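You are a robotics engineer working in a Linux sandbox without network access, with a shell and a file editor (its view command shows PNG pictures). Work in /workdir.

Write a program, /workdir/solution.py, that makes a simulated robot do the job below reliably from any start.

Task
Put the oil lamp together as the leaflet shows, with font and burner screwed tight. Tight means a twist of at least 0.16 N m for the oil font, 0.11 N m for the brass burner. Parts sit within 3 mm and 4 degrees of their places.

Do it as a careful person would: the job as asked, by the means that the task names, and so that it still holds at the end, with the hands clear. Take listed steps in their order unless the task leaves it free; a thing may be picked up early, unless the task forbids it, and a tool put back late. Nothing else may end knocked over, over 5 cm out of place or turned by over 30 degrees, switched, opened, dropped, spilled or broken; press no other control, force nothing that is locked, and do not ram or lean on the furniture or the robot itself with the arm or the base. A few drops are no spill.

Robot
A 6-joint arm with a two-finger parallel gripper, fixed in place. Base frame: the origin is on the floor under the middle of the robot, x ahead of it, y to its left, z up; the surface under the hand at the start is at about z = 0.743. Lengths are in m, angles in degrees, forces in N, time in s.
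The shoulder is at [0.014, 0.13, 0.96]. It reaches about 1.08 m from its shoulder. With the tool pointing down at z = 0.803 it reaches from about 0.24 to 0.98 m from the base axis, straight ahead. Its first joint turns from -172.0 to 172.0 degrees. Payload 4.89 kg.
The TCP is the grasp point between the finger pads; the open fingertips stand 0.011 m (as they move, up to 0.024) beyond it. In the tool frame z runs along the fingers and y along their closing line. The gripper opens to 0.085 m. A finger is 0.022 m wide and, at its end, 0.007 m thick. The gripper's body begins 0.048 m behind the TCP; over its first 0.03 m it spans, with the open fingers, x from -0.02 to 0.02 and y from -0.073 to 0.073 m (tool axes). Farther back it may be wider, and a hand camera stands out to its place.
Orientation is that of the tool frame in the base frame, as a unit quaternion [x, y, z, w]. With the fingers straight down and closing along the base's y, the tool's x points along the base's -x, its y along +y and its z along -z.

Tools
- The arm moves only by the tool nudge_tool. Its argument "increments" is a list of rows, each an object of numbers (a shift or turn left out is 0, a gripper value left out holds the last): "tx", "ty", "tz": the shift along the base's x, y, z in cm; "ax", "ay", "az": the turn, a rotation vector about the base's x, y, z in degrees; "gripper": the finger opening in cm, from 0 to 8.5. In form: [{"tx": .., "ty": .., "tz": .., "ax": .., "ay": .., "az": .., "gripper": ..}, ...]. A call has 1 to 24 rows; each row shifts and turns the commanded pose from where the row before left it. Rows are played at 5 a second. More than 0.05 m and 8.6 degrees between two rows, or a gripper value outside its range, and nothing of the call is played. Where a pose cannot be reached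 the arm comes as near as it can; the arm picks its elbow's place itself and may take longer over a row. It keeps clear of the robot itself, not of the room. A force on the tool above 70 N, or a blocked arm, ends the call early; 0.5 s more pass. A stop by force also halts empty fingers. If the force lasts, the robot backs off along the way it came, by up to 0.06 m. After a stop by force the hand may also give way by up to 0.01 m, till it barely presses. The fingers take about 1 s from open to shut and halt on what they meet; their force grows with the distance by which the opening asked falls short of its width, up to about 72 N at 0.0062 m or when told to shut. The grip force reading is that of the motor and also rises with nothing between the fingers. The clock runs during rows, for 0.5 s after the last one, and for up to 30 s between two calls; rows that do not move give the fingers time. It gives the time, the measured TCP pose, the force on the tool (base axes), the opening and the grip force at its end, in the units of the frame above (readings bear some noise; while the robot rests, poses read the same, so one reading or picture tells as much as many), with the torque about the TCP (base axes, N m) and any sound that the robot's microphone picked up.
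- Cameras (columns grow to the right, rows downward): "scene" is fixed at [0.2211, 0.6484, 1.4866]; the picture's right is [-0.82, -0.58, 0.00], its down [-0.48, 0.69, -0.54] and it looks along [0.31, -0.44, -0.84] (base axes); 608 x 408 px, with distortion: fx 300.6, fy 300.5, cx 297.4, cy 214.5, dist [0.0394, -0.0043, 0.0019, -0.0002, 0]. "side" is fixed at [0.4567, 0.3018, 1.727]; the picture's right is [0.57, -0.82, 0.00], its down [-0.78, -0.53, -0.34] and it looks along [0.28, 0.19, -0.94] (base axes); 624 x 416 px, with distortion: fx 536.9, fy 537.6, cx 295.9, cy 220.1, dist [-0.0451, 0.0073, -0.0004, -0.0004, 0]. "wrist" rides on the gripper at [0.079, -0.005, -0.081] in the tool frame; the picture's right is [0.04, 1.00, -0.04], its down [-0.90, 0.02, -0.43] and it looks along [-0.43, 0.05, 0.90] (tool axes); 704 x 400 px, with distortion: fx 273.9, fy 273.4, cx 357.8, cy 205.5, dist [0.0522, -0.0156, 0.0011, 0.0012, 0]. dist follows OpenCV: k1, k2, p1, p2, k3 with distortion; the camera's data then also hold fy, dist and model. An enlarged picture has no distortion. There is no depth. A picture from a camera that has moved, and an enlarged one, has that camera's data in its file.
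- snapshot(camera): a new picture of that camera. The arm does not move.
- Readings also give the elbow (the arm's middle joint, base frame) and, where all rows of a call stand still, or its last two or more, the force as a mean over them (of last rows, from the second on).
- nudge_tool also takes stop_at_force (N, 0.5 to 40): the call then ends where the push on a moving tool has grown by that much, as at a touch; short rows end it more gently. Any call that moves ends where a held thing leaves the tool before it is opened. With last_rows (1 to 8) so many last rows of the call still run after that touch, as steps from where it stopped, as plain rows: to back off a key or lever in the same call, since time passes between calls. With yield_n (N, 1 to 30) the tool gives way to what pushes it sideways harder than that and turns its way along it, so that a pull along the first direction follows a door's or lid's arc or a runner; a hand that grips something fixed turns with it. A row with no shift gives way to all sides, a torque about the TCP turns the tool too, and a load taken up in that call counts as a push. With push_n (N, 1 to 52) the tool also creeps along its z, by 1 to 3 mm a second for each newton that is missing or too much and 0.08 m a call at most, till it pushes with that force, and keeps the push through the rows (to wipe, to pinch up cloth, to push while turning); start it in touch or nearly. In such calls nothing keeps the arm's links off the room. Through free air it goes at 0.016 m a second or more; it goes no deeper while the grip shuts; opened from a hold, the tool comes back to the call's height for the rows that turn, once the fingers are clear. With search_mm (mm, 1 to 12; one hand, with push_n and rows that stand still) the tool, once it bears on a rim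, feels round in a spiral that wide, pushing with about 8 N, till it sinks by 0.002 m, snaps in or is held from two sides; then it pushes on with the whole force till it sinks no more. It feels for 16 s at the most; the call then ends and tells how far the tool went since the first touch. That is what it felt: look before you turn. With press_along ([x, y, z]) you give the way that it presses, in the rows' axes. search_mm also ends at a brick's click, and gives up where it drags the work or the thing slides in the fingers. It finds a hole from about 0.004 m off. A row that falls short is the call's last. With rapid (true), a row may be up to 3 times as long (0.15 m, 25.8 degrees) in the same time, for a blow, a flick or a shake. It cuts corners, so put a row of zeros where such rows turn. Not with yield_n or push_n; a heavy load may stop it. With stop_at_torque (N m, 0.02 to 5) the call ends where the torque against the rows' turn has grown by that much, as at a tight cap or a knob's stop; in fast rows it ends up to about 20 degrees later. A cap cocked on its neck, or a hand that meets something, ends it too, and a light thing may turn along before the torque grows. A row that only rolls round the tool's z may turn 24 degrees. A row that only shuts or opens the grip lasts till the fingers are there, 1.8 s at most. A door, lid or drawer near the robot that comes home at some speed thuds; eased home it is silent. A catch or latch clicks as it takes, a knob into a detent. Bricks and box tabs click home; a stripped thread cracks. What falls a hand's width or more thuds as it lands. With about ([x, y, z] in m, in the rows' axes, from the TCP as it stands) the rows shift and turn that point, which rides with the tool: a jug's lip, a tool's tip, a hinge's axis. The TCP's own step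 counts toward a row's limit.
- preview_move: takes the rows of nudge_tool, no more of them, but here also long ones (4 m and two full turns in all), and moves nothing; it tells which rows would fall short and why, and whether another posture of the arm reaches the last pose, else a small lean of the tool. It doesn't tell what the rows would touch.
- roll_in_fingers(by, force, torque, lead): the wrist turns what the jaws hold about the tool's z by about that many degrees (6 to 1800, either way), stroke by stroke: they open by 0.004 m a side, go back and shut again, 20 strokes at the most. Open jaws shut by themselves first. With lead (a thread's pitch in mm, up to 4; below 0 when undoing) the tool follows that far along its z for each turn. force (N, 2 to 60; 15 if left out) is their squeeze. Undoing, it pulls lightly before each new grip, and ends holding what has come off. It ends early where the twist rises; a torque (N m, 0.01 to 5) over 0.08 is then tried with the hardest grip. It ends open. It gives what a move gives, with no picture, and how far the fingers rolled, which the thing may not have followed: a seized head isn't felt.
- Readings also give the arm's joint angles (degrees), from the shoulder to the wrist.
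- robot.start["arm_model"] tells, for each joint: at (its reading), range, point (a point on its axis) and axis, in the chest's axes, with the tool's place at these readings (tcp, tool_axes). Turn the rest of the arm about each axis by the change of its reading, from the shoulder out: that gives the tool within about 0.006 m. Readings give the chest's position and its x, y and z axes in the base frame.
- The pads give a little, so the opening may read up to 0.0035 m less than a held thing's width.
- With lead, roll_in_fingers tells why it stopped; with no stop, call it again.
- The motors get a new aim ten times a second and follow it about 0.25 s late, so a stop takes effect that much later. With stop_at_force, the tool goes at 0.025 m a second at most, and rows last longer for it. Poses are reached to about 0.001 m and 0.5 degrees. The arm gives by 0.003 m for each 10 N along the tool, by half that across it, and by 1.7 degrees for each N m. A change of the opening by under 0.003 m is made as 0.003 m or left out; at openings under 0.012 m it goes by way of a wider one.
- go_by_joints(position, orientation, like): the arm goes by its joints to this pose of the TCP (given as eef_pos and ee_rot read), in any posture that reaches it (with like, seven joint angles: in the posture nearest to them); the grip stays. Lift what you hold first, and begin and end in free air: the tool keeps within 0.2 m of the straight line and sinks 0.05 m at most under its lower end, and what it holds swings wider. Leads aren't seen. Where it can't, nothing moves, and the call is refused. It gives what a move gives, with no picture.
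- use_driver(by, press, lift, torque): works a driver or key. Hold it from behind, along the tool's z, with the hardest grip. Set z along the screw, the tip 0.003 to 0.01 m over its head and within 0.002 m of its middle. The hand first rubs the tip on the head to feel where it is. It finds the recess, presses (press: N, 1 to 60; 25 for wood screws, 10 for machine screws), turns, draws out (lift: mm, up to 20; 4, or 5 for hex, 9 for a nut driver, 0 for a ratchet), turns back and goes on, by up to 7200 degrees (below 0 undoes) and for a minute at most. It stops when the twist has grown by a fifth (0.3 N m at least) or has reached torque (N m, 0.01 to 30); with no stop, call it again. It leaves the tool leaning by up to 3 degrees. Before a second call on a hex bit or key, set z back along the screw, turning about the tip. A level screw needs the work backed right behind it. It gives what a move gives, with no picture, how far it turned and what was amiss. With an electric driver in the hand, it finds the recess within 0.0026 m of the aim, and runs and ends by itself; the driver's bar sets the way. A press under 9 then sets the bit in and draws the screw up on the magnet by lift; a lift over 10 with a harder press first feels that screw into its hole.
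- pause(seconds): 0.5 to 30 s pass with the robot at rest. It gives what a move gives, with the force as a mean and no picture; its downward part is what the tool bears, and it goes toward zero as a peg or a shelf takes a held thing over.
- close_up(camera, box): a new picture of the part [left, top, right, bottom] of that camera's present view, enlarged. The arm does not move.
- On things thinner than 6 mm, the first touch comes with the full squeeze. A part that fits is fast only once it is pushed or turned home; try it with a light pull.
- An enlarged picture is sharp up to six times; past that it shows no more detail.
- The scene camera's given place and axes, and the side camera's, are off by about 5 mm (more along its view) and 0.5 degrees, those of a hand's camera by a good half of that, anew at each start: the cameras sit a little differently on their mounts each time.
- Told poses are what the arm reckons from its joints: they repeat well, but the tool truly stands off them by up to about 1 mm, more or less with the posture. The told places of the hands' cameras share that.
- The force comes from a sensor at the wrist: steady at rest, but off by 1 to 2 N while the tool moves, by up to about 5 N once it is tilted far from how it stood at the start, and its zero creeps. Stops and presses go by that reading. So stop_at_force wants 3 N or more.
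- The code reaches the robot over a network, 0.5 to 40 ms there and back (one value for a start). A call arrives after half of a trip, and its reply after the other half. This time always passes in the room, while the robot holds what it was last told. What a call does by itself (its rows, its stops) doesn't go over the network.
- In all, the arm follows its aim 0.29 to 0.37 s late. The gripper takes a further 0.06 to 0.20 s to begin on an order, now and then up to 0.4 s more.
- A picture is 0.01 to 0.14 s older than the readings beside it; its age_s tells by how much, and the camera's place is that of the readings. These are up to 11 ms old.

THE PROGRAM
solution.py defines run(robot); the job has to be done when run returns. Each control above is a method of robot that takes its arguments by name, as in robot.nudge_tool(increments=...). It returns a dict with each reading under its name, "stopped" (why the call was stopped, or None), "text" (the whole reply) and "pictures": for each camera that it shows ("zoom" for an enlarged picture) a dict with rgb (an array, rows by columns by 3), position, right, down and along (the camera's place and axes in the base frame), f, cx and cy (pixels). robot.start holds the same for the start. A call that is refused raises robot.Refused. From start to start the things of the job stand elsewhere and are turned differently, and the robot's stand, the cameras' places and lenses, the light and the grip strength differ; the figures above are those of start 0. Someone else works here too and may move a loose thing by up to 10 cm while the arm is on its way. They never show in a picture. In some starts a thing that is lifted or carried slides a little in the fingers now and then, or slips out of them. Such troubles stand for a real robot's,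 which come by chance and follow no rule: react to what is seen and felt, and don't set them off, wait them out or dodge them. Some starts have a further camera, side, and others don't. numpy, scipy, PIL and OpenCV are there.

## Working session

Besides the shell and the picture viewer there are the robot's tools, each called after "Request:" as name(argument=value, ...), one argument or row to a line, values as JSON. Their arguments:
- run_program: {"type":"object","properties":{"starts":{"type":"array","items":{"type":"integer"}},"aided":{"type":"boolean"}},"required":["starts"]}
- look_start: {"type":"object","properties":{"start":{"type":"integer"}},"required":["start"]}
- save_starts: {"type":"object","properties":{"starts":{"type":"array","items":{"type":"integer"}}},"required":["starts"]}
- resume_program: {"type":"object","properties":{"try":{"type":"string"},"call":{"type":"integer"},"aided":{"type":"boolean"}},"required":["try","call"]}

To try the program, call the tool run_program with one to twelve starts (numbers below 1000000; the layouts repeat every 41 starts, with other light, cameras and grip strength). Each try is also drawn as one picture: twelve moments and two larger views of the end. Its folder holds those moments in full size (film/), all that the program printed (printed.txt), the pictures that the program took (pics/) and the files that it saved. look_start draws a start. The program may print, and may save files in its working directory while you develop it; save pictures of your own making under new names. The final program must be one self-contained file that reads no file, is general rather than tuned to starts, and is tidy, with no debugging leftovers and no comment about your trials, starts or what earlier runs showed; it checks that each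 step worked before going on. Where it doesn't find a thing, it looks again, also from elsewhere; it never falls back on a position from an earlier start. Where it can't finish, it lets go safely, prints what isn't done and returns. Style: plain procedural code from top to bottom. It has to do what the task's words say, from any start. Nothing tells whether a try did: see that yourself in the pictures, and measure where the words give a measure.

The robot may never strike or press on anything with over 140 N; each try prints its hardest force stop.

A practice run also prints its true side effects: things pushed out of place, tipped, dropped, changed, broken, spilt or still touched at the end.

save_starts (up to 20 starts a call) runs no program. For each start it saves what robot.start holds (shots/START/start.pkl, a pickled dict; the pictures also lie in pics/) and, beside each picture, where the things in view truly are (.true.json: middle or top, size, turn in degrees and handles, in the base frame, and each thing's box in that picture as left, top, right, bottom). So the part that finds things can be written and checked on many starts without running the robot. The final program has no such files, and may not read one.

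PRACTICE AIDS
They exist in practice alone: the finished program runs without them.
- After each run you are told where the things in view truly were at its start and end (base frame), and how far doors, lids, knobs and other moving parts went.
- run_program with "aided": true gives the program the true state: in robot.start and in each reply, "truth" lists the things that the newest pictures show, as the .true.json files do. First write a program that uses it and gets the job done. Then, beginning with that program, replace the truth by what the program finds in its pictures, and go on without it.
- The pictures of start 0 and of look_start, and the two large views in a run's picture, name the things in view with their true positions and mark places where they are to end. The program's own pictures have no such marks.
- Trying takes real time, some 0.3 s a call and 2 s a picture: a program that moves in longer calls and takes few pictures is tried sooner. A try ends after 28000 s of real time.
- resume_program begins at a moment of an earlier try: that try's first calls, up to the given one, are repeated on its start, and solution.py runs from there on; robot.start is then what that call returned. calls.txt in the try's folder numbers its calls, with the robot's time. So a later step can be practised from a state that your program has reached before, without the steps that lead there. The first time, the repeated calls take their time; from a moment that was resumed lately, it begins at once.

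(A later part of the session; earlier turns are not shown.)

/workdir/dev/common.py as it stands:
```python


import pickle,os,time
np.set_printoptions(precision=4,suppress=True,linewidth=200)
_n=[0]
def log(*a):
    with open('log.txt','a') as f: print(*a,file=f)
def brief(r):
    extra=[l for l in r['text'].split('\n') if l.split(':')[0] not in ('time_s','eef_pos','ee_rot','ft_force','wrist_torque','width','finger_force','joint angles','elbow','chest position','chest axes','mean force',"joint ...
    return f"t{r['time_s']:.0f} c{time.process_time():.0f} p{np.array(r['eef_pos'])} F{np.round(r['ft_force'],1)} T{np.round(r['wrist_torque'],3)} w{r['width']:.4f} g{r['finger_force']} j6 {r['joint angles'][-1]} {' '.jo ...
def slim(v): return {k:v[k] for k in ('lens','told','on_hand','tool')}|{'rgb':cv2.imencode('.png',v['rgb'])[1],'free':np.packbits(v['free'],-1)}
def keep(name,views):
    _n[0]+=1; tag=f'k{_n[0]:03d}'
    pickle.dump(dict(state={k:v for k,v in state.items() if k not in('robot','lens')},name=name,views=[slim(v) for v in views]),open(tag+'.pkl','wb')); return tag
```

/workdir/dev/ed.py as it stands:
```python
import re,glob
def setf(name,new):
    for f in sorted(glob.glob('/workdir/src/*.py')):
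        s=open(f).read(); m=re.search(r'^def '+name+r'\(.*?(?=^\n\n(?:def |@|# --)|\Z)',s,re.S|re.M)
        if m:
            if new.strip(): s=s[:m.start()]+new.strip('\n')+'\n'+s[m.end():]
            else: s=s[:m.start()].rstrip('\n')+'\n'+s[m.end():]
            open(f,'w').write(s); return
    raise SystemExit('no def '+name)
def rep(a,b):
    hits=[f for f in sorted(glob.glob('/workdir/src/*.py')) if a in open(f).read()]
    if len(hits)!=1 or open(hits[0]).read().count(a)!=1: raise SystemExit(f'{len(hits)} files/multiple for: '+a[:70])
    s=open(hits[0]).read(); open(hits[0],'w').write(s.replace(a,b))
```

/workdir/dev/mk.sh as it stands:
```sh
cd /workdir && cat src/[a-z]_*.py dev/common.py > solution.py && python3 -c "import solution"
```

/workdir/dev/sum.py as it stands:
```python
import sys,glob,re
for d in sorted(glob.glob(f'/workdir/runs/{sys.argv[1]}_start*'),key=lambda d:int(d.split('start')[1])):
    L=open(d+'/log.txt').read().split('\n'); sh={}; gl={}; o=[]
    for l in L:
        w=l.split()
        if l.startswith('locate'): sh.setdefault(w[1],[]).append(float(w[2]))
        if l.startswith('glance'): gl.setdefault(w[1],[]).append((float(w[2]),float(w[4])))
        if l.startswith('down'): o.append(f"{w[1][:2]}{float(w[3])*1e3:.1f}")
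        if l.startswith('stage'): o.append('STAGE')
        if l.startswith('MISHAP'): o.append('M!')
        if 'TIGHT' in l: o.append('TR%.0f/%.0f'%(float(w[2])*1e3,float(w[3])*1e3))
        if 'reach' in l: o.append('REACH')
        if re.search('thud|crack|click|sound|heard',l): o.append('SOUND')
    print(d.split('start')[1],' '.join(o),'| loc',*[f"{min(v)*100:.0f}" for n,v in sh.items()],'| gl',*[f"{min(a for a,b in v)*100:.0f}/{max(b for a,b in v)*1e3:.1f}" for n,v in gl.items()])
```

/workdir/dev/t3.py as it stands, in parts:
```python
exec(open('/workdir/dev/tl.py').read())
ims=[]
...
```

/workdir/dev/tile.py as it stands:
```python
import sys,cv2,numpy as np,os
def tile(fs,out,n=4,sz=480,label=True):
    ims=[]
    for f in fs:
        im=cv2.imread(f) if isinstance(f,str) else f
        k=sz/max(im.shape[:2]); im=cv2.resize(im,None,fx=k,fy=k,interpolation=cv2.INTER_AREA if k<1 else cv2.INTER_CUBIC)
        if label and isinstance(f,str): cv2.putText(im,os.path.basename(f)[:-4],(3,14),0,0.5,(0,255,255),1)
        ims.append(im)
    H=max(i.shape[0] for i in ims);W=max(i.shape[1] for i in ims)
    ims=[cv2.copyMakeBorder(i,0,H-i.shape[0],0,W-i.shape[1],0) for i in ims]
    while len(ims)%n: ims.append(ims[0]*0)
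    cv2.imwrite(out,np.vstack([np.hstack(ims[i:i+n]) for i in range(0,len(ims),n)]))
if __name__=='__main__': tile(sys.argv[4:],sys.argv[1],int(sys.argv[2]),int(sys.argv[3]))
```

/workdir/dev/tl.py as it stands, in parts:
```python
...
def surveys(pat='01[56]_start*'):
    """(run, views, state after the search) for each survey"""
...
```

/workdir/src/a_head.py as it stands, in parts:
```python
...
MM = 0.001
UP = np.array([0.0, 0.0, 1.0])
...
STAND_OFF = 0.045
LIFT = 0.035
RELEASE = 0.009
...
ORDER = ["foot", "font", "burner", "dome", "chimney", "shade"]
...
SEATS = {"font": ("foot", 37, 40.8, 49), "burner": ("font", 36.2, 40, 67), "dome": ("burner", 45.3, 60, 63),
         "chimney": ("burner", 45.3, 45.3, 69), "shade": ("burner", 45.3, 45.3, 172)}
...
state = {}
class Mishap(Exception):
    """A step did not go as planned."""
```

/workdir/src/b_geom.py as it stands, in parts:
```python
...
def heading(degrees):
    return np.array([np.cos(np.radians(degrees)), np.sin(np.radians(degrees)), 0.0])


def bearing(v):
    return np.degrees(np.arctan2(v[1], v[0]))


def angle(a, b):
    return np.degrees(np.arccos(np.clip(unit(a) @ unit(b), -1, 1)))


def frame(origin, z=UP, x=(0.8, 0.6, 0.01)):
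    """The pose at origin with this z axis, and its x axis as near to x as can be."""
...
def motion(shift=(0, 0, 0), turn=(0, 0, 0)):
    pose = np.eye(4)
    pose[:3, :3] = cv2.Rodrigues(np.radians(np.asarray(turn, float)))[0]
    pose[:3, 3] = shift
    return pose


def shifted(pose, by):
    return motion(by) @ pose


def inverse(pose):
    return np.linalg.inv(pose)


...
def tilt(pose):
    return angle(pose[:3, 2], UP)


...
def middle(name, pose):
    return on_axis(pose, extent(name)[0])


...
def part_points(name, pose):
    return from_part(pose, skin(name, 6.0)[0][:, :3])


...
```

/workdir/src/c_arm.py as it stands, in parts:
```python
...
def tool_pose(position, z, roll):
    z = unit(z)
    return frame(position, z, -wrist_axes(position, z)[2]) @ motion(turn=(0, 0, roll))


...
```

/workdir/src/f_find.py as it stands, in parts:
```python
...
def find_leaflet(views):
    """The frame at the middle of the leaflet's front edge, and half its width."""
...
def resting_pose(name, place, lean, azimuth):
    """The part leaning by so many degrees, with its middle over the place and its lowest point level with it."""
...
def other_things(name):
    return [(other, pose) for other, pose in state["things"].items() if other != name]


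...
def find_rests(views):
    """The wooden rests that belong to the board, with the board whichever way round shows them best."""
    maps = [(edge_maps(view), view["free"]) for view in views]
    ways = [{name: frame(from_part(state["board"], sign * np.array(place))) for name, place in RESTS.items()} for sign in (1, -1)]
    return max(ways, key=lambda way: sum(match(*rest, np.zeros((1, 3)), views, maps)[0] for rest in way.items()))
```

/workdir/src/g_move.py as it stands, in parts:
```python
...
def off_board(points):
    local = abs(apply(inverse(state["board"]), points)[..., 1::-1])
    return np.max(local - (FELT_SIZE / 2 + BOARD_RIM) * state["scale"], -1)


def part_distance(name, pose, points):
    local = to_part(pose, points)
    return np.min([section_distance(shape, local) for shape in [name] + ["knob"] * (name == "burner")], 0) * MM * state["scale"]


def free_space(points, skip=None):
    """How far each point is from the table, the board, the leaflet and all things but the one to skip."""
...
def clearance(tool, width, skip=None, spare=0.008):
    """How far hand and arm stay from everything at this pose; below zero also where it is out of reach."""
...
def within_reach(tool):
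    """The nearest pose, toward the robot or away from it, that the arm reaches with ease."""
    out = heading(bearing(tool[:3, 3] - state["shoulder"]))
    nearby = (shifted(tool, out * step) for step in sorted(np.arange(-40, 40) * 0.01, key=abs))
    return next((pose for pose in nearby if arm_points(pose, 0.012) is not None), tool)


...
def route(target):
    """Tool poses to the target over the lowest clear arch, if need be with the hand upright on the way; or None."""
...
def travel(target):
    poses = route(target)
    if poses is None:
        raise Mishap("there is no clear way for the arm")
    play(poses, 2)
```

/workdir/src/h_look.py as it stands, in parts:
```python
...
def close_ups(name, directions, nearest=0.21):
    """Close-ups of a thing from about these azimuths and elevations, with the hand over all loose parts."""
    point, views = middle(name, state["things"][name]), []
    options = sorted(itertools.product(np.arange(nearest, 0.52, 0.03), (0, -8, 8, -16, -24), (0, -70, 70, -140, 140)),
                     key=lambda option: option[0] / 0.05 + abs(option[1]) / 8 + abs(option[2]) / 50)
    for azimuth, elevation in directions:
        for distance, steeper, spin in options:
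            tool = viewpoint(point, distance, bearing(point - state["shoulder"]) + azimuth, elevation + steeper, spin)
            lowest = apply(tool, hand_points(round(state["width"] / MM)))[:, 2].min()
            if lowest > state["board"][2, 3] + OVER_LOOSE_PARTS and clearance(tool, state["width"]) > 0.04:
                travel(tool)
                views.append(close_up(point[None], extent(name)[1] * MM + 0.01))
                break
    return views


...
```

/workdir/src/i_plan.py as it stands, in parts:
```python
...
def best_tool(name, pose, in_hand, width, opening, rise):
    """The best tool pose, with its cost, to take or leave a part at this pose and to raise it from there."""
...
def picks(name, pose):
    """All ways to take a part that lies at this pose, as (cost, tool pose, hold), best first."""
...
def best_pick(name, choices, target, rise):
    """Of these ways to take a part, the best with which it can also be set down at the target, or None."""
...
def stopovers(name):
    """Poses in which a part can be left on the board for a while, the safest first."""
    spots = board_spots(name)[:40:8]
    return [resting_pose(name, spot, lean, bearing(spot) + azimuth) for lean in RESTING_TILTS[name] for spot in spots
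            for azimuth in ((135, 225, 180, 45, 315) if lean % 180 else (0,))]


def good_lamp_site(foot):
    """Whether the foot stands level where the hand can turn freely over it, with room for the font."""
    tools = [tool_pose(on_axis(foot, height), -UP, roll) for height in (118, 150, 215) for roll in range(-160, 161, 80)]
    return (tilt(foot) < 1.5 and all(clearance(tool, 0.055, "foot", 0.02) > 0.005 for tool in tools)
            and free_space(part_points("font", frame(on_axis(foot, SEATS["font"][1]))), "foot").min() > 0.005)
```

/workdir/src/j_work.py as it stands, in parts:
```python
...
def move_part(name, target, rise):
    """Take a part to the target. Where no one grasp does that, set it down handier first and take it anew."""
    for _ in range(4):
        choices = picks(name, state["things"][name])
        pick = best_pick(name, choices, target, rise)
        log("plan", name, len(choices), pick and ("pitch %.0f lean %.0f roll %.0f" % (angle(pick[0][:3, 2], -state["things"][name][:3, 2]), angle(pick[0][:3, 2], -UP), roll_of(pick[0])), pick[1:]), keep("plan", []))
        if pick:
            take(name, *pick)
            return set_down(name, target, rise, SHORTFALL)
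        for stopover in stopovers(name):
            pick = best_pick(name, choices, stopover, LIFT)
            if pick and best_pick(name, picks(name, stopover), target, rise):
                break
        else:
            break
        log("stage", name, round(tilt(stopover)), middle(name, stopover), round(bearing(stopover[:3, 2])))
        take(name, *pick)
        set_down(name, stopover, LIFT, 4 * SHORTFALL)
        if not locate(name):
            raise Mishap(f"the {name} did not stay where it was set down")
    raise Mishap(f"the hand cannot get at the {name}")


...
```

```bash
cd /workdir && cat > /tmp/e.py <<'E'
exec(open('/workdir/dev/ed.py').read())
rep('''and clearance(tool, state["width"]) > 0.04:
                travel(tool)''','''and clearance(tool, state["width"]) > 0.04 and route(tool):
                travel(tool)''')
E
python3 /tmp/e.py; sh dev/mk.sh; cat > dev/mc.py <<'E'
exec(open('/workdir/dev/tl.py').read())
log=lambda *a:None
rng=np.random.default_rng(int(sys.argv[3]))
def build(upto):
    T=state['things']
    for n in ORDER[1:ORDER.index(upto)]:
        b,seat=SEATS[n][:2]; T[n]=frame(T[b][:3,3]+UP*seat*MM*state['scale'])
def sim(name,pose,pick,target,rise):
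    tool,width,opening=pick; state['held']={}; state['width']=opening; state['things'][name]=pose
    state['tool']=within_reach(tool_pose(state['things']['foot'][:3,3]+UP*.3,-UP,0))
    a=route(tool@motion((0,0,-STAND_OFF)))
    state['held']={name:inverse(tool)@state['things'].pop(name)}; state['tool']=shifted(tool,UP*LIFT); state['width']=width
    t2=best_tool(name,target,state['held'][name],width,width+RELEASE,rise)[1]
    b=t2 is not None and route(shifted(t2,UP*rise))
    state['held']={}; state['things'][name]=pose
    return 'p%.0f w%.0f l%.0f>%s%s%s'%(angle(tool[:3,2],-pose[:3,2]),width*1e3,angle(tool[:3,2],-UP),'%.0f'%angle(t2[:3,2],-UP) if t2 is not None else 'NOTOOL','' if a else ' NOROUTE1','' if b else ' NOROUTE2')
for r,views in surveys(sys.argv[1]):
    if not r.endswith('k001'): continue
    if len(state['leaflet'])==3: state['leaflet']=None,None; state['leaflet']=find_leaflet(views); state['things'].update(find_rests(views))
    if not good_lamp_site(state['things']['foot']): continue
    T0=dict(state['things'])
    for spec in sys.argv[2].split(','):
        name,lean=spec.split(':'); lean=int(lean)
        if name not in T0: continue
        state['things']=dict(T0)
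        if 'burner' not in T0: state['things']['burner']=frame((9,9,9))
        build(name)
        for _ in range(200):
            p=middle(name,T0[name])+heading(rng.uniform(0,360))*rng.uniform(.03,.1); p[2]=state['board'][2,3]
            if off_board(p)>0: p[2]-=.008
            pose=resting_pose(name,p,lean,rng.uniform(0,360))
            if free_space(part_points(name,shifted(pose,UP*.001)),name).min()>0: break
        state['things'][name]=pose
        base, seat, release, entry = SEATS[name]; size=MM*state['scale']
        target=frame(state['things'][base][:3, 3] + UP * release * size); rise=(entry - release) * size + 0.014
        t=time.time(); choices=picks(name,pose); pick=best_pick(name,choices,target,rise)
        o=''
        if pick: o='direct '+sim(name,pose,pick,target,rise)
        else:
            for st in stopovers(name):
                pick=best_pick(name,choices,st,LIFT)
                p2=pick and best_pick(name,picks(name,st),target,rise)
                if p2: o='stage %.0f '%tilt(st)+sim(name,pose,pick,st,LIFT)+' ; '+sim(name,st,p2,target,rise); break
            else: o='FAIL'
        near=min((part_distance(*th,part_points(name,pose)).min(),th[0]) for th in other_things(name))
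        print(r[4:-5],spec,'r%.2f az%.0f'%(np.linalg.norm((p-state['shoulder'])[:2]),(bearing(pose[:3,2])-bearing(p))%360),'%.3f %s'%near,len(choices),o,'%.0fs'%(time.time()-t),flush=True)
E
timeout 550 python3 dev/mc.py '016_start*' burner:180,burner:120,burner:55 1 > /tmp/1.txt & timeout 550 python3 dev/mc.py '016_start*' chimney:0,chimney:95,dome:0,shade:0,font:0 1 > /tmp/2.txt; wait; cat /tmp/1.txt; grep -v 'direct p0 ' /tmp/2.txt
```

```text
start13 burner:180 r0.55 az13 0.135 foot 28 stage 120 p130 w23 l50>19 ; p80 w49 l40>80 9s
start13 burner:120 r0.66 az121 0.041 cup 50 direct p60 w49 l60>60 3s
start13 burner:55 r0.62 az168 0.061 cup 32 direct p10 w49 l45>10 2s
start20 burner:180 r0.60 az102 0.084 foot 28 stage 120 p130 w24 l50>15 ; p80 w51 l40>80 8s
start20 burner:120 r0.67 az228 0.031 foot 48 direct p60 w51 l61>60 2s
start20 burner:55 r0.67 az160 0.031 foot 36 direct p0 w51 l55>0 2s
start26 burner:180 r0.59 az312 0.006 foot 30 stage 120 p130 w23 l50>19 ; p80 w49 l40>80 10s
start26 burner:120 r0.54 az188 0.040 foot 30 stage 120 p100 w23 l21>22 ; p80 w49 l40>80 9s
start26 burner:55 r0.52 az268 0.052 cup 40 direct p10 w49 l47>10 3s
start3 burner:180 r0.59 az246 0.056 cup 28 FAIL 74s
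start3 burner:120 r0.68 az283 0.014 cup 40 direct p80 w50 l40>80 2s
start3 burner:55 r0.68 az154 0.022 dome 42 direct p10 w50 l45>10 3s
start37 burner:180 r0.77 az89 0.110 cup 28 stage 120 p130 w24 l50>17 ; p80 w51 l40>80 8s
start37 burner:120 r0.84 az157 0.047 cup 28 direct p80 w51 l40>80 1s
start37 burner:55 r0.83 az226 0.127 cup 34 direct p10 w51 l46>10 2s
start4 burner:180 r0.79 az41 0.018 cup 30 stage 120 p130 w24 l50>10 ; p100 w52 l20>100 10s
start4 burner:120 r0.74 az269 0.105 dome 38 direct p80 w52 l40>80 2s
start4 burner:55 r0.79 az82 0.051 cup 26 direct p40 w52 l15>40 1s
start5 burner:180 r0.63 az128 0.091 cup 28 stage 120 p130 w23 l50>19 ; p60 w49 l60>60 8s
start5 burner:120 r0.73 az117 0.040 cup 40 direct p90 w49 l30>90 3s
start5 burner:55 r0.63 az143 0.123 cup 42 direct p10 w49 l46>10 3s
start6 burner:180 r0.70 az70 0.008 dome 30 stage 120 p130 w23 l50>18 ; p80 w49 l40>80 9s
start6 burner:120 r0.71 az251 0.015 cup 32 direct p90 w49 l30>90 2s
start6 burner:55 r0.63 az114 0.043 dome 41 direct p10 w49 l45>10 3s
start8 burner:180 r0.98 az134 0.012 post 18 stage 120 p130 w23 l50>16 ; p80 w49 l40>80 5s
start8 burner:120 r0.93 az236 0.009 post 14 stage 120 p100 w23 l30>25 ; p80 w49 l40>80 5s
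start8 burner:55 r1.06 az75 0.067 post 2 stage 55 p90 w49 l55>36 ; p0 w49 l55>0 3s
start13 chimney:0 r0.93 az335 0.078 post 42 direct p10 w34 l10>10 2s
start13 chimney:95 r0.90 az174 0.047 post 34 direct p50 w48 l45>50 3s
start13 shade:0 r0.90 az310 0.134 pin 4 direct p26 w4 l26>26 1s
start20 chimney:0 r1.07 az328 0.193 post 12 direct p50 w35 l50>50 1s
start20 chimney:95 r1.09 az167 0.175 post 2 direct p50 w35 l45>50 1s
start20 shade:0 r0.86 az310 0.071 pin 4 direct p26 w4 l26>26 1s
start26 chimney:0 r0.99 az328 0.208 post 34 direct p20 w34 l20>20 2s
start26 chimney:95 r1.00 az275 0.213 post 8 direct p90 w48 l21>90 1s
start26 shade:0 r0.80 az302 0.076 pin 4 direct p26 w4 l26>26 1s
start28 chimney:95 r0.83 az159 0.100 cup 76 direct p50 w35 l45>50 3s
start28 dome:0 r0.96 az334 0.055 post 14 stage 0 p20 w32 l20>20 ; p0 w32 l0>0 8s
start28 shade:0 r0.84 az330 0.038 foot 4 direct p26 w4 l26>26 1s
start3 chimney:0 r0.68 az320 0.100 cup 48 direct p10 w35 l10>10 2s
start3 chimney:95 r0.67 az175 0.070 cup 72 direct p50 w35 l45>50 3s
start3 shade:0 r0.86 az316 0.077 pin 4 direct p26 w4 l26>26 1s
start37 chimney:95 r0.92 az128 0.005 post 47 direct p60 w35 l35>60 2s
start37 dome:0 r1.06 az334 0.096 post 0 FAIL 1s
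start37 shade:0 r0.85 az329 0.037 foot 4 direct p26 w4 l26>26 1s
start4 chimney:95 r0.78 az117 0.033 post 92 direct p60 w52 l35>60 3s
start4 shade:0 r0.84 az297 0.082 pin 4 direct p26 w4 l26>26 1s
start5 chimney:0 r0.91 az334 0.090 post 38 direct p10 w34 l10>10 2s
start5 chimney:95 r0.81 az306 0.001 post 85 direct p80 w34 l15>80 3s
start5 shade:0 r0.79 az319 0.029 foot 4 direct p26 w4 l26>26 1s
start6 chimney:95 r0.88 az82 0.046 post 98 direct p80 w34 l15>80 4s
start6 shade:0 r0.83 az314 0.101 pin 4 direct p26 w4 l26>26 1s
start8 chimney:0 r0.90 az336 0.019 cup 42 direct p10 w34 l10>10 3s
start8 chimney:95 r0.82 az208 0.028 cup 93 direct p40 w34 l55>40 4s
start8 dome:0 r0.93 az331 0.013 post 13 direct p10 w31 l10>10 3s
start8 shade:0 r0.91 az309 0.122 pin 4 direct p26 w4 l26>26 1s
```

```bash
cd /workdir && cat > /tmp/e.py <<'E'
exec(open('/workdir/dev/ed.py').read())
rep('''def good_lamp_site(foot):''','''def best_stopover(name, choices, target, rise):
    """Where to leave a part so that it can go on to the target, or at least lies more upright, and how to take it there."""
    more_upright = []
    for stopover in stopovers(name):
        pick = best_pick(name, choices, stopover, LIFT)
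        if pick and best_pick(name, picks(name, stopover), target, rise):
            return stopover, pick
        if pick and tilt(stopover) < tilt(state["things"][name]) - 30:
            more_upright.append((stopover, pick))
    if not more_upright:
        raise Mishap(f"the hand cannot get at the {name}")
    return more_upright[0]


def good_lamp_site(foot):''')
rep('''        for stopover in stopovers(name):
            pick = best_pick(name, choices, stopover, LIFT)
            if pick and best_pick(name, picks(name, stopover), target, rise):
                break
        else:
            break
''','''        stopover, pick = best_stopover(name, choices, target, rise)
''')
rep('''            raise Mishap(f"the {name} did not stay where it was set down")
    raise Mishap(f"the hand cannot get at the {name}")''','''            raise Mishap(f"the {name} did not stay where it was set down")
    raise Mishap(f"no grasp takes the {name} to its place")''')
E
python3 /tmp/e.py; sh dev/mk.sh
```

```text
(no output)
```

Request:
run_program(
  starts=[11,28,37,20,10,12,14,15,16,17,18,19],
)

```text
start 11: the program ran to its end; ended at 938 s after 314 calls; force stops 0; side effects: none; picture: runs/017_start11/film.png
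truly, at the start (base frame, m): lamp foot middle [0.431, 0.437, 0.763], turned -117.0 degrees; copper flame dome middle [0.641, 0.346, 0.752], turned 179.0 degrees; glass chimney middle [0.719, 0.581, 0.793], turned -156.0 degrees; tulip shade middle [0.367, 0.689, 0.777], turned -71.0 degrees; oil font middle [0.278, 0.564, 0.773], turned 117.0 degrees; brass burner middle [0.578, 0.367, 0.771], turned -76.0 degrees; lamp parts board middle [0.513, 0.54, 0.753], turned -34.0 degrees
truly, at the end (base frame, m): lamp foot middle [0.473, 0.496, 0.764], turned -121.0 degrees; copper flame dome middle [0.473, 0.496, 0.863], turned -159.0 degrees; glass chimney middle [0.472, 0.496, 0.91], turned -157.0 degrees; tulip shade middle [0.473, 0.496, 0.887], turned -79.0 degrees; oil font middle [0.473, 0.496, 0.807], turned -62.0 degrees; brass burner middle [0.475, 0.498, 0.839], turned 137.0 degrees; lamp parts board middle [0.513, 0.54, 0.753], turned -34.0 degrees
The lamp is put together.

start 28: the program ran to its end; ended at 1556 s after 456 calls; force stops 0; side effects: none; picture: runs/017_start28/film.png
truly, at the start (base frame, m): lamp foot middle [0.66, 0.376, 0.77], turned 88.0 degrees; copper flame dome middle [0.916, 0.424, 0.755], turned 177.0 degrees; glass chimney middle [0.813, 0.244, 0.808], turned 77.0 degrees; tulip shade middle [0.789, 0.534, 0.784], turned 31.0 degrees; oil font middle [0.546, 0.547, 0.779], turned -51.0 degrees; brass burner middle [0.793, 0.354, 0.766], turned -175.0 degrees
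truly, at the end (base frame, m): 
Stopped, since the move was stopped in row 7: the held thing left the tool
Stopped, since the hand cannot get at the dome
Stopped, since the hand cannot get at the dome
Stopped, since the hand cannot get at the dome
Stopped, since the hand cannot get at the dome
Stopped, since the hand cannot get at the dome
Stopped, since the hand cannot get at the dome
Stopped, since the hand cannot get at the dome
Stopped, since the hand cannot get at the dome
Stopped, since the hand cannot get at the dome
Not done: dome, chimney, shade

start 37: the simulator could not run this start; take another

start 20: the program ran to its end; ended at 1305 s after 403 calls; force stops 0; side effects: none; picture: runs/017_start20/film.png
truly, at the start (base frame, m): lamp foot middle [0.631, 0.508, 0.776], turned -68.0 degrees; copper flame dome middle [0.683, 0.247, 0.764], turned -4.0 degrees; glass chimney middle [0.934, 0.544, 0.768], turned -56.0 degrees; tulip shade middle [0.61, 0.698, 0.79], turned -84.0 degrees; oil font middle [0.504, 0.615, 0.785], turned -175.0 degrees; brass burner middle [0.509, 0.429, 0.768], turned -2.0 degrees
truly, at the end (base frame, m): lamp foot middle [0.631, 0.509, 0.776], turned -72.0 degrees; copper flame dome middle [0.631, 0.509, 0.879], turned 30.0 degrees; glass chimney middle [0.934, 0.544, 0.768], turned -56.0 degrees; tulip shade middle [0.611, 0.698, 0.79], turned -84.0 degrees; oil font middle [0.631, 0.509, 0.821], turned -37.0 degrees; brass burner middle [0.631, 0.511, 0.854], turned 163.0 degrees; lamp parts board middle [0.647, 0.505, 0.765], turned -56.0 degrees; oil lamp leaflet middle [0.783, 0.811, 0.878], turned -47.0 degrees
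Stopped, since the hand cannot get at the chimney
Stopped, since the hand cannot get at the chimney
Stopped, since the hand cannot get at the chimney
Stopped, since the hand cannot get at the chimney
Stopped, since the hand cannot get at the chimney
Stopped, since the hand cannot get at the chimney
Stopped, since the hand cannot get at the chimney
Stopped, since the hand cannot get at the chimney
Stopped, since the hand cannot get at the chimney
Stopped, since the hand cannot get at the chimney
Not done: chimney, shade

start 10: the program ran to its end; ended at 953 s after 311 calls; force stops 0; side effects: none; picture: runs/017_start10/film.png
truly, at the start (base frame, m): lamp foot middle [0.605, 0.261, 0.765], turned 77.0 degrees; copper flame dome middle [0.751, 0.037, 0.753], turned -79.0 degrees; glass chimney middle [0.768, 0.156, 0.804], turned 114.0 degrees; tulip shade middle [0.678, 0.468, 0.78], turned -61.0 degrees; oil font middle [0.539, 0.436, 0.775], turned -50.0 degrees; brass burner middle [0.693, 0.052, 0.773], turned 104.0 degrees
truly, at the end (base frame, m): lamp foot middle [0.605, 0.261, 0.765], turned 75.0 degrees; copper flame dome middle [0.606, 0.261, 0.87], turned -56.0 degrees; glass chimney middle [0.605, 0.262, 0.921], turned 134.0 degrees; tulip shade middle [0.605, 0.261, 0.897], turned -79.0 degrees; oil font middle [0.605, 0.261, 0.811], turned 120.0 degrees; brass burner middle [0.603, 0.26, 0.845], turned -58.0 degrees; lamp parts board middle [0.696, 0.286, 0.754], turned -61.0 degrees
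Stopped, since the move was stopped in row 5: the held thing left the tool
The lamp is put together.

start 12: the program ran to its end; ended at 835 s after 278 calls; force stops 0; side effects: none; picture: runs/017_start12/film.png
truly, at the start (base frame, m): lamp foot middle [0.669, 0.412, 0.764], turned -69.0 degrees; copper flame dome middle [0.753, 0.18, 0.749], turned -37.0 degrees; glass chimney middle [0.855, 0.368, 0.802], turned -97.0 degrees; tulip shade middle [0.606, 0.622, 0.778], turned -59.0 degrees; oil font middle [0.528, 0.468, 0.773], turned -131.0 degrees; brass burner middle [0.754, 0.276, 0.771], turned -19.0 degrees
truly, at the end (base frame, m): lamp foot middle [0.668, 0.412, 0.764], turned -70.0 degrees; copper flame dome middle [0.669, 0.411, 0.866], turned 11.0 degrees; glass chimney middle [0.668, 0.412, 0.915], turned -87.0 degrees; tulip shade middle [0.668, 0.412, 0.891], turned -79.0 degrees; oil font middle [0.668, 0.412, 0.808], turned 89.0 degrees; brass burner middle [0.666, 0.413, 0.841], turned -128.0 degrees; lamp parts board middle [0.683, 0.439, 0.754], turned -57.0 degrees
The lamp is put together.

start 14: the simulator could not run this start; take another

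start 15: the program ran to its end; ended at 1091 s after 359 calls; force stops 0; side effects: none; picture: runs/017_start15/film.png
truly, at the start (base frame, m): lamp foot middle [0.608, 0.42, 0.763], turned 38.0 degrees; copper flame dome middle [0.724, 0.224, 0.751], turned 163.0 degrees; glass chimney middle [0.717, 0.297, 0.801], turned 142.0 degrees; tulip shade middle [0.553, 0.649, 0.777], turned 48.0 degrees; oil font middle [0.501, 0.544, 0.772], turned -19.0 degrees; brass burner middle [0.622, 0.282, 0.77], turned 21.0 degrees
truly, at the end (base frame, m): lamp foot middle [0.609, 0.422, 0.763], turned 28.0 degrees; copper flame dome middle [0.609, 0.422, 0.867], turned 106.0 degrees; glass chimney middle [0.608, 0.421, 0.917], turned 153.0 degrees; tulip shade middle [0.608, 0.422, 0.893], turned 25.0 degrees; oil font middle [0.609, 0.422, 0.808], turned 159.0 degrees; brass burner middle [0.61, 0.424, 0.842], turned 150.0 degrees; lamp parts board middle [0.641, 0.429, 0.752], turned -54.0 degrees; oil lamp leaflet middle [0.81, 0.7, 0.864], turned -56.0 degrees
Stopped, since the move was stopped in row 7: the held thing left the tool
Stopped, since the move was stopped in row 5: the held thing left the tool
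The lamp is put together.

start 16: the simulator could not run this start; take another

start 17: the program ran to its end; ended at 798 s after 255 calls; force stops 0; side effects: none; picture: runs/017_start17/film.png
truly, at the start (base frame, m): lamp foot middle [0.477, 0.454, 0.77], turned -80.0 degrees; copper flame dome middle [0.646, 0.307, 0.758], turned 152.0 degrees; glass chimney middle [0.699, 0.435, 0.809], turned 78.0 degrees; tulip shade middle [0.459, 0.713, 0.784], turned -107.0 degrees; oil font middle [0.322, 0.516, 0.779], turned 3.0 degrees; brass burner middle [0.583, 0.301, 0.777], turned -70.0 degrees
truly, at the end (base frame, m): lamp foot middle [0.478, 0.454, 0.77], turned -91.0 degrees; copper flame dome middle [0.477, 0.454, 0.875], turned 177.0 degrees; glass chimney middle [0.478, 0.454, 0.925], turned 87.0 degrees; tulip shade middle [0.478, 0.453, 0.901], turned -137.0 degrees; oil font middle [0.478, 0.454, 0.815], turned 140.0 degrees; brass burner middle [0.481, 0.455, 0.849], turned 98.0 degrees; lamp parts board middle [0.506, 0.52, 0.759], turned -41.0 degrees
The lamp is put together.

start 18: the program ran to its end; ended at 1068 s after 334 calls; force stops 0; side effects: none; picture: runs/017_start18/film.png
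truly, at the start (base frame, m): lamp foot middle [0.647, 0.562, 0.761], turned -60.0 degrees; copper flame dome middle [0.787, 0.509, 0.749], turned 84.0 degrees; glass chimney middle [0.656, 0.433, 0.799], turned 50.0 degrees; tulip shade middle [0.537, 0.728, 0.775], turned 170.0 degrees; oil font middle [0.47, 0.591, 0.77], turned -42.0 degrees; brass burner middle [0.794, 0.337, 0.752], turned 117.0 degrees; lamp parts board middle [0.639, 0.578, 0.75], turned -41.0 degrees
truly, at the end (base frame, m): lamp foot middle [0.647, 0.563, 0.761], turned -61.0 degrees; copper flame dome middle [0.647, 0.563, 0.863], turned 34.0 degrees; glass chimney middle [0.647, 0.563, 0.912], turned 59.0 degrees; tulip shade middle [0.647, 0.563, 0.889], turned -179.0 degrees; oil font middle [0.647, 0.563, 0.805], turned 163.0 degrees; brass burner middle [0.646, 0.56, 0.838], turned -13.0 degrees; lamp parts board middle [0.639, 0.578, 0.75], turned -41.0 degrees; oil lamp leaflet middle [0.727, 0.868, 0.863], turned -51.0 degrees
truly, parts that move: brown gift box right inner wall turns from 90 (shut) to 0 (open) degrees: -0 at the start, -0 to -0 on the way, -0 at the end
Stopped, since the parts board is nowhere to be seen
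The lamp is put together.

start 19: the program ran to its end; ended at 764 s after 245 calls; force stops 0; side effects: none; picture: runs/017_start19/film.png
truly, at the start (base frame, m): lamp foot middle [0.571, 0.522, 0.767], turned 113.0 degrees; copper flame dome middle [0.565, 0.407, 0.752], turned -131.0 degrees; glass chimney middle [0.714, 0.42, 0.805], turned -158.0 degrees; tulip shade middle [0.605, 0.693, 0.781], turned 39.0 degrees; oil font middle [0.488, 0.617, 0.776], turned -81.0 degrees; brass burner middle [0.664, 0.298, 0.774], turned -48.0 degrees
truly, at the end (base frame, m): lamp foot middle [0.572, 0.522, 0.767], turned 106.0 degrees; copper flame dome middle [0.571, 0.522, 0.871], turned -129.0 degrees; glass chimney middle [0.572, 0.522, 0.921], turned -148.0 degrees; tulip shade middle [0.571, 0.523, 0.897], turned 29.0 degrees; oil font middle [0.572, 0.522, 0.812], turned 89.0 degrees; brass burner middle [0.573, 0.525, 0.846], turned 156.0 degrees; lamp parts board middle [0.662, 0.514, 0.756], turned -55.0 degrees
The lamp is put together.
```

```bash
cd /workdir; ls -d runs/017*; free -m; df -h /workdir | tail -1; python3 dev/sum.py 017; head -12 runs/017_start18/log.txt | cut -c1-200; grep -h 'board' runs/017_start18/log.txt; for s in 28 20; do grep -E 'plan|room|MISHAP' runs/017_start$s/log.txt | head -8; done
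```

```text
runs/017_start10
runs/017_start11
runs/017_start12
runs/017_start14
runs/017_start15
runs/017_start16
runs/017_start17
runs/017_start18
runs/017_start19
runs/017_start20
runs/017_start28
runs/017_start37
               total        used        free      shared  buff/cache   available
Mem:            3984         340        3321          13         552        3643
Swap:              0           0           0
/dev/vda        252G  4.8G   77G   6% /
10 M! fo-1.0 bu-0.8 do-5.8 ch-1.0 sh-1.4 | loc 49 55 56 33 34 45 | gl 66/1.6 56/6.3 85/1.5 50/1.6 65/6.6
11 fo0.3 fo1.0 bu1.0 do-5.5 ch-0.2 sh-0.2 | loc 68 66 62 36 44 59 | gl 64/3.0 73/0.5 59/0.8 92/0.5 55/1.8 71/2.0
12 fo0.5 bu1.1 do-5.6 ch-0.5 sh-0.4 | loc 57 56 57 31 45 | gl 68/1.3 54/0.9 88/1.0 59/0.5 69/1.3
14  | loc 72 72 | gl
15 fo0.7 M! bu1.7 do-6.0 ch-0.3 M! sh-1.0 | loc 53 66 54 83 40 | gl 73/0.4 53/0.9 90/0.6 56/0.6 68/1.5
16  | loc 70 68 | gl
17 fo-0.3 bu0.7 do-5.4 ch-0.1 sh-0.6 | loc 57 62 58 36 39 | gl 72/0.9 60/1.0 91/1.2 46/0.5 68/2.8
18 REACH REACH REACH REACH M! fo0.8 bu2.0 do-6.2 ch-0.5 sh-0.2 | loc 60 61 49 76 48 | gl 68/1.0 50/1.1 87/1.3 57/0.9 66/2.2
19 fo-0.6 bu0.8 do-5.1 ch-0.2 sh-0.4 | loc 49 71 64 87 46 | gl 70/0.7 60/0.7 90/0.5 59/0.8 80/2.5
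20 fo0.3 bu-0.1 do-5.6 M! M! M! M! M! M! M! M! M! M! | loc 63 65 62 78 41 | gl 71/0.6 61/1.4 91/1.2
28 fo0.7 bu1.9 STAGE M! M! M! M! M! M! M! M! M! M! | loc 52 66 56 36 40 | gl 75/0.6 55/0.8 91/0.7
37  | loc 62 68 | gl
    4 {} t2 c1 p[0.4633 0.4436 1.0833] F[-0.1  0.2 -0.6] T[-0.04  0.    0.  ] w0.0851 g0.1 j6 35.0 
    9 {} t4 c1 p[0.534  0.4716 1.1769] F[-0.8 -0.2  0.5] T[ 0.03 -0.07  0.  ] w0.0851 g0.1 j6 -10.8 
board 0.6905788029297706 [0.6619 0.5755 0.751 ] [0.2151 1.0257 0.751 ]
    15 {} t8 c1 p[0.1695 0.8162 1.1766] F[-0.9 -0.6  1.3] T[ 0.06 -0.11  0.  ] w0.0851 g0.1 j6 -8.2 
board 0.2902472563649787 [0.2151 1.0257 0.751 ] [0.5819 0.7137 0.751 ]
    12 {} t11 c1 p[0.474  0.5889 1.1766] F[-1.1  0.2  0.7] T[-0.06 -0.12  0.  ] w0.0851 g0.1 j6 -9.6 
board 0.3473552237964067 [0.5819 0.7137 0.751 ] [0.1361 1.133  0.751 ]
    6 {} t13 c1 p[0.488  0.4488 1.1772] F[-0.8  0.2  1.1] T[-0.05 -0.08  0.02] w0.0851 g0.1 j6 -11.3 
board 0.5501492083457209 [0.6141 0.5551 0.751 ] [0.1822 1.0343 0.751 ]
    15 {} t16 c1 p[0.1434 0.8232 1.1771] F[-0.4  0.   0.7] T[-0.01 -0.07  0.  ] w0.0851 g0.1 j6 -7.9 
board 0.36337146819614974 [0.1822 1.0343 0.751 ] [0.5718 0.7228 0.751 ]
    12 {} t20 c1 p[0.4663 0.5974 1.1774] F[-1.1  0.1  0.6] T[-0.03 -0.13  0.  ] w0.0851 g0.0 j6 -9.4 
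board 0.6905788029297706 [0.6619 0.5755 0.751 ] [0.2151 1.0257 0.751 ]
board 0.2902472563649787 [0.2151 1.0257 0.751 ] [0.5819 0.7137 0.751 ]
board 0.3473552237964067 [0.5819 0.7137 0.751 ] [0.1361 1.133  0.751 ]
board 0.5501492083457209 [0.6141 0.5551 0.751 ] [0.1822 1.0343 0.751 ]
board 0.36337146819614974 [0.1822 1.0343 0.751 ] [0.5718 0.7228 0.751 ]
board 1.4571782848142807 [0.5718 0.7228 0.751 ] [0.6971 0.7585 0.751 ]
board 0.3838436483555152 [0.5781 0.5529 0.743 ] [0.1638 1.0423 0.751 ]
board 0.3877259504795074 [0.1638 1.0423 0.751 ] [0.5653 0.7258 0.751 ]
board 0.41867236448115985 [0.5653 0.7258 0.751 ] [0.1348 1.1363 0.751 ]
board 0.3004916909092763 [0.0178 0.7998 0.743 ] [-0.4475  0.97    0.751 ]
board inf [-0.4475  0.97    0.751 ] None
board 0.3606452141654106 [ 0.7998 -0.0178  0.743 ] [-0.435  0.865  0.751]
board inf [-0.435  0.865  0.751] None
board 0.3517210281090659 [ 0.5529 -0.5781  0.743 ] [-0.4925  0.9725  0.751 ]
board inf [-0.4925  0.9725  0.751 ] None
board 0.42036737156696 [-0.5529  0.5781  0.743 ] [-0.3065  1.0636  0.751 ]
board inf [-0.3065  1.0636  0.751 ] None
MISHAP the parts board is nowhere to be seen k001
board 0.0818388402077459 [0.6619 0.5755 0.751 ] [0.6433 0.577  0.751 ]
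room [0.7274 0.45   0.742 ] 36.43086242675782 [0.8456 0.6506 0.734 ] 0.22
room [0.7242 0.4477 0.748 ] 36.43086242675782 [0.8449 0.6451 0.74  ] 0.22
plan font 32 ('pitch 0 lean 0 roll 1', (np.float64(0.03655152863076126), np.float64(0.05255152863076126))) k009
plan burner 24 ('pitch 40 lean 21 roll -23', (np.float64(0.05086270915285827), np.float64(0.06686270915285827))) k015
plan dome 18 None k021
MISHAP the move was stopped in row 7: the held thing left the tool k023
room [0.7258 0.4488 0.747 ] 36.43086242675782 [0.8465 0.6463 0.739 ] 0.22
plan dome 12 None k029
room [0.6471 0.5043 0.752 ] 34.39616394042918 [0.716 0.74  0.744] 0.22
room [0.6466 0.5051 0.752 ] 34.896163940428686 [0.712  0.7461 0.744 ] 0.22
plan font 30 ('pitch 0 lean 0 roll -3', (np.float64(0.036650354324332814), np.float64(0.052650354324332814))) k008
plan burner 34 ('pitch 0 lean 39 roll -4', (np.float64(0.05100022850423031), np.float64(0.06700022850423032))) k014
plan dome 30 ('pitch 0 lean 0 roll 4', (np.float64(0.03199634107679849), np.float64(0.04799634107679849))) k020
plan chimney 24 None k025
MISHAP the hand cannot get at the chimney k026
plan chimney 24 None k030
```

```bash
cd /workdir && ls runs/017_start18/pics | head -8; cat runs/017_start18/pics/001*.json | head -c 600; cat > /tmp/b.py <<'E'
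exec(open('/workdir/dev/tl.py').read())
fs=sorted(glob.glob('/workdir/runs/017_start18/pics/*wrist.png'))
tile([fs[i] for i in (0,1,2,3,17,18)],'/tmp/o.png',2,704)
E
python3 /tmp/b.py
```

```text
000_scene.json
000_scene.png
000_side.json
000_side.png
000_wrist.json
000_wrist.png
003_wrist.json
003_wrist.pngcat: 'runs/017_start18/pics/001*.json': No such file or directory
```

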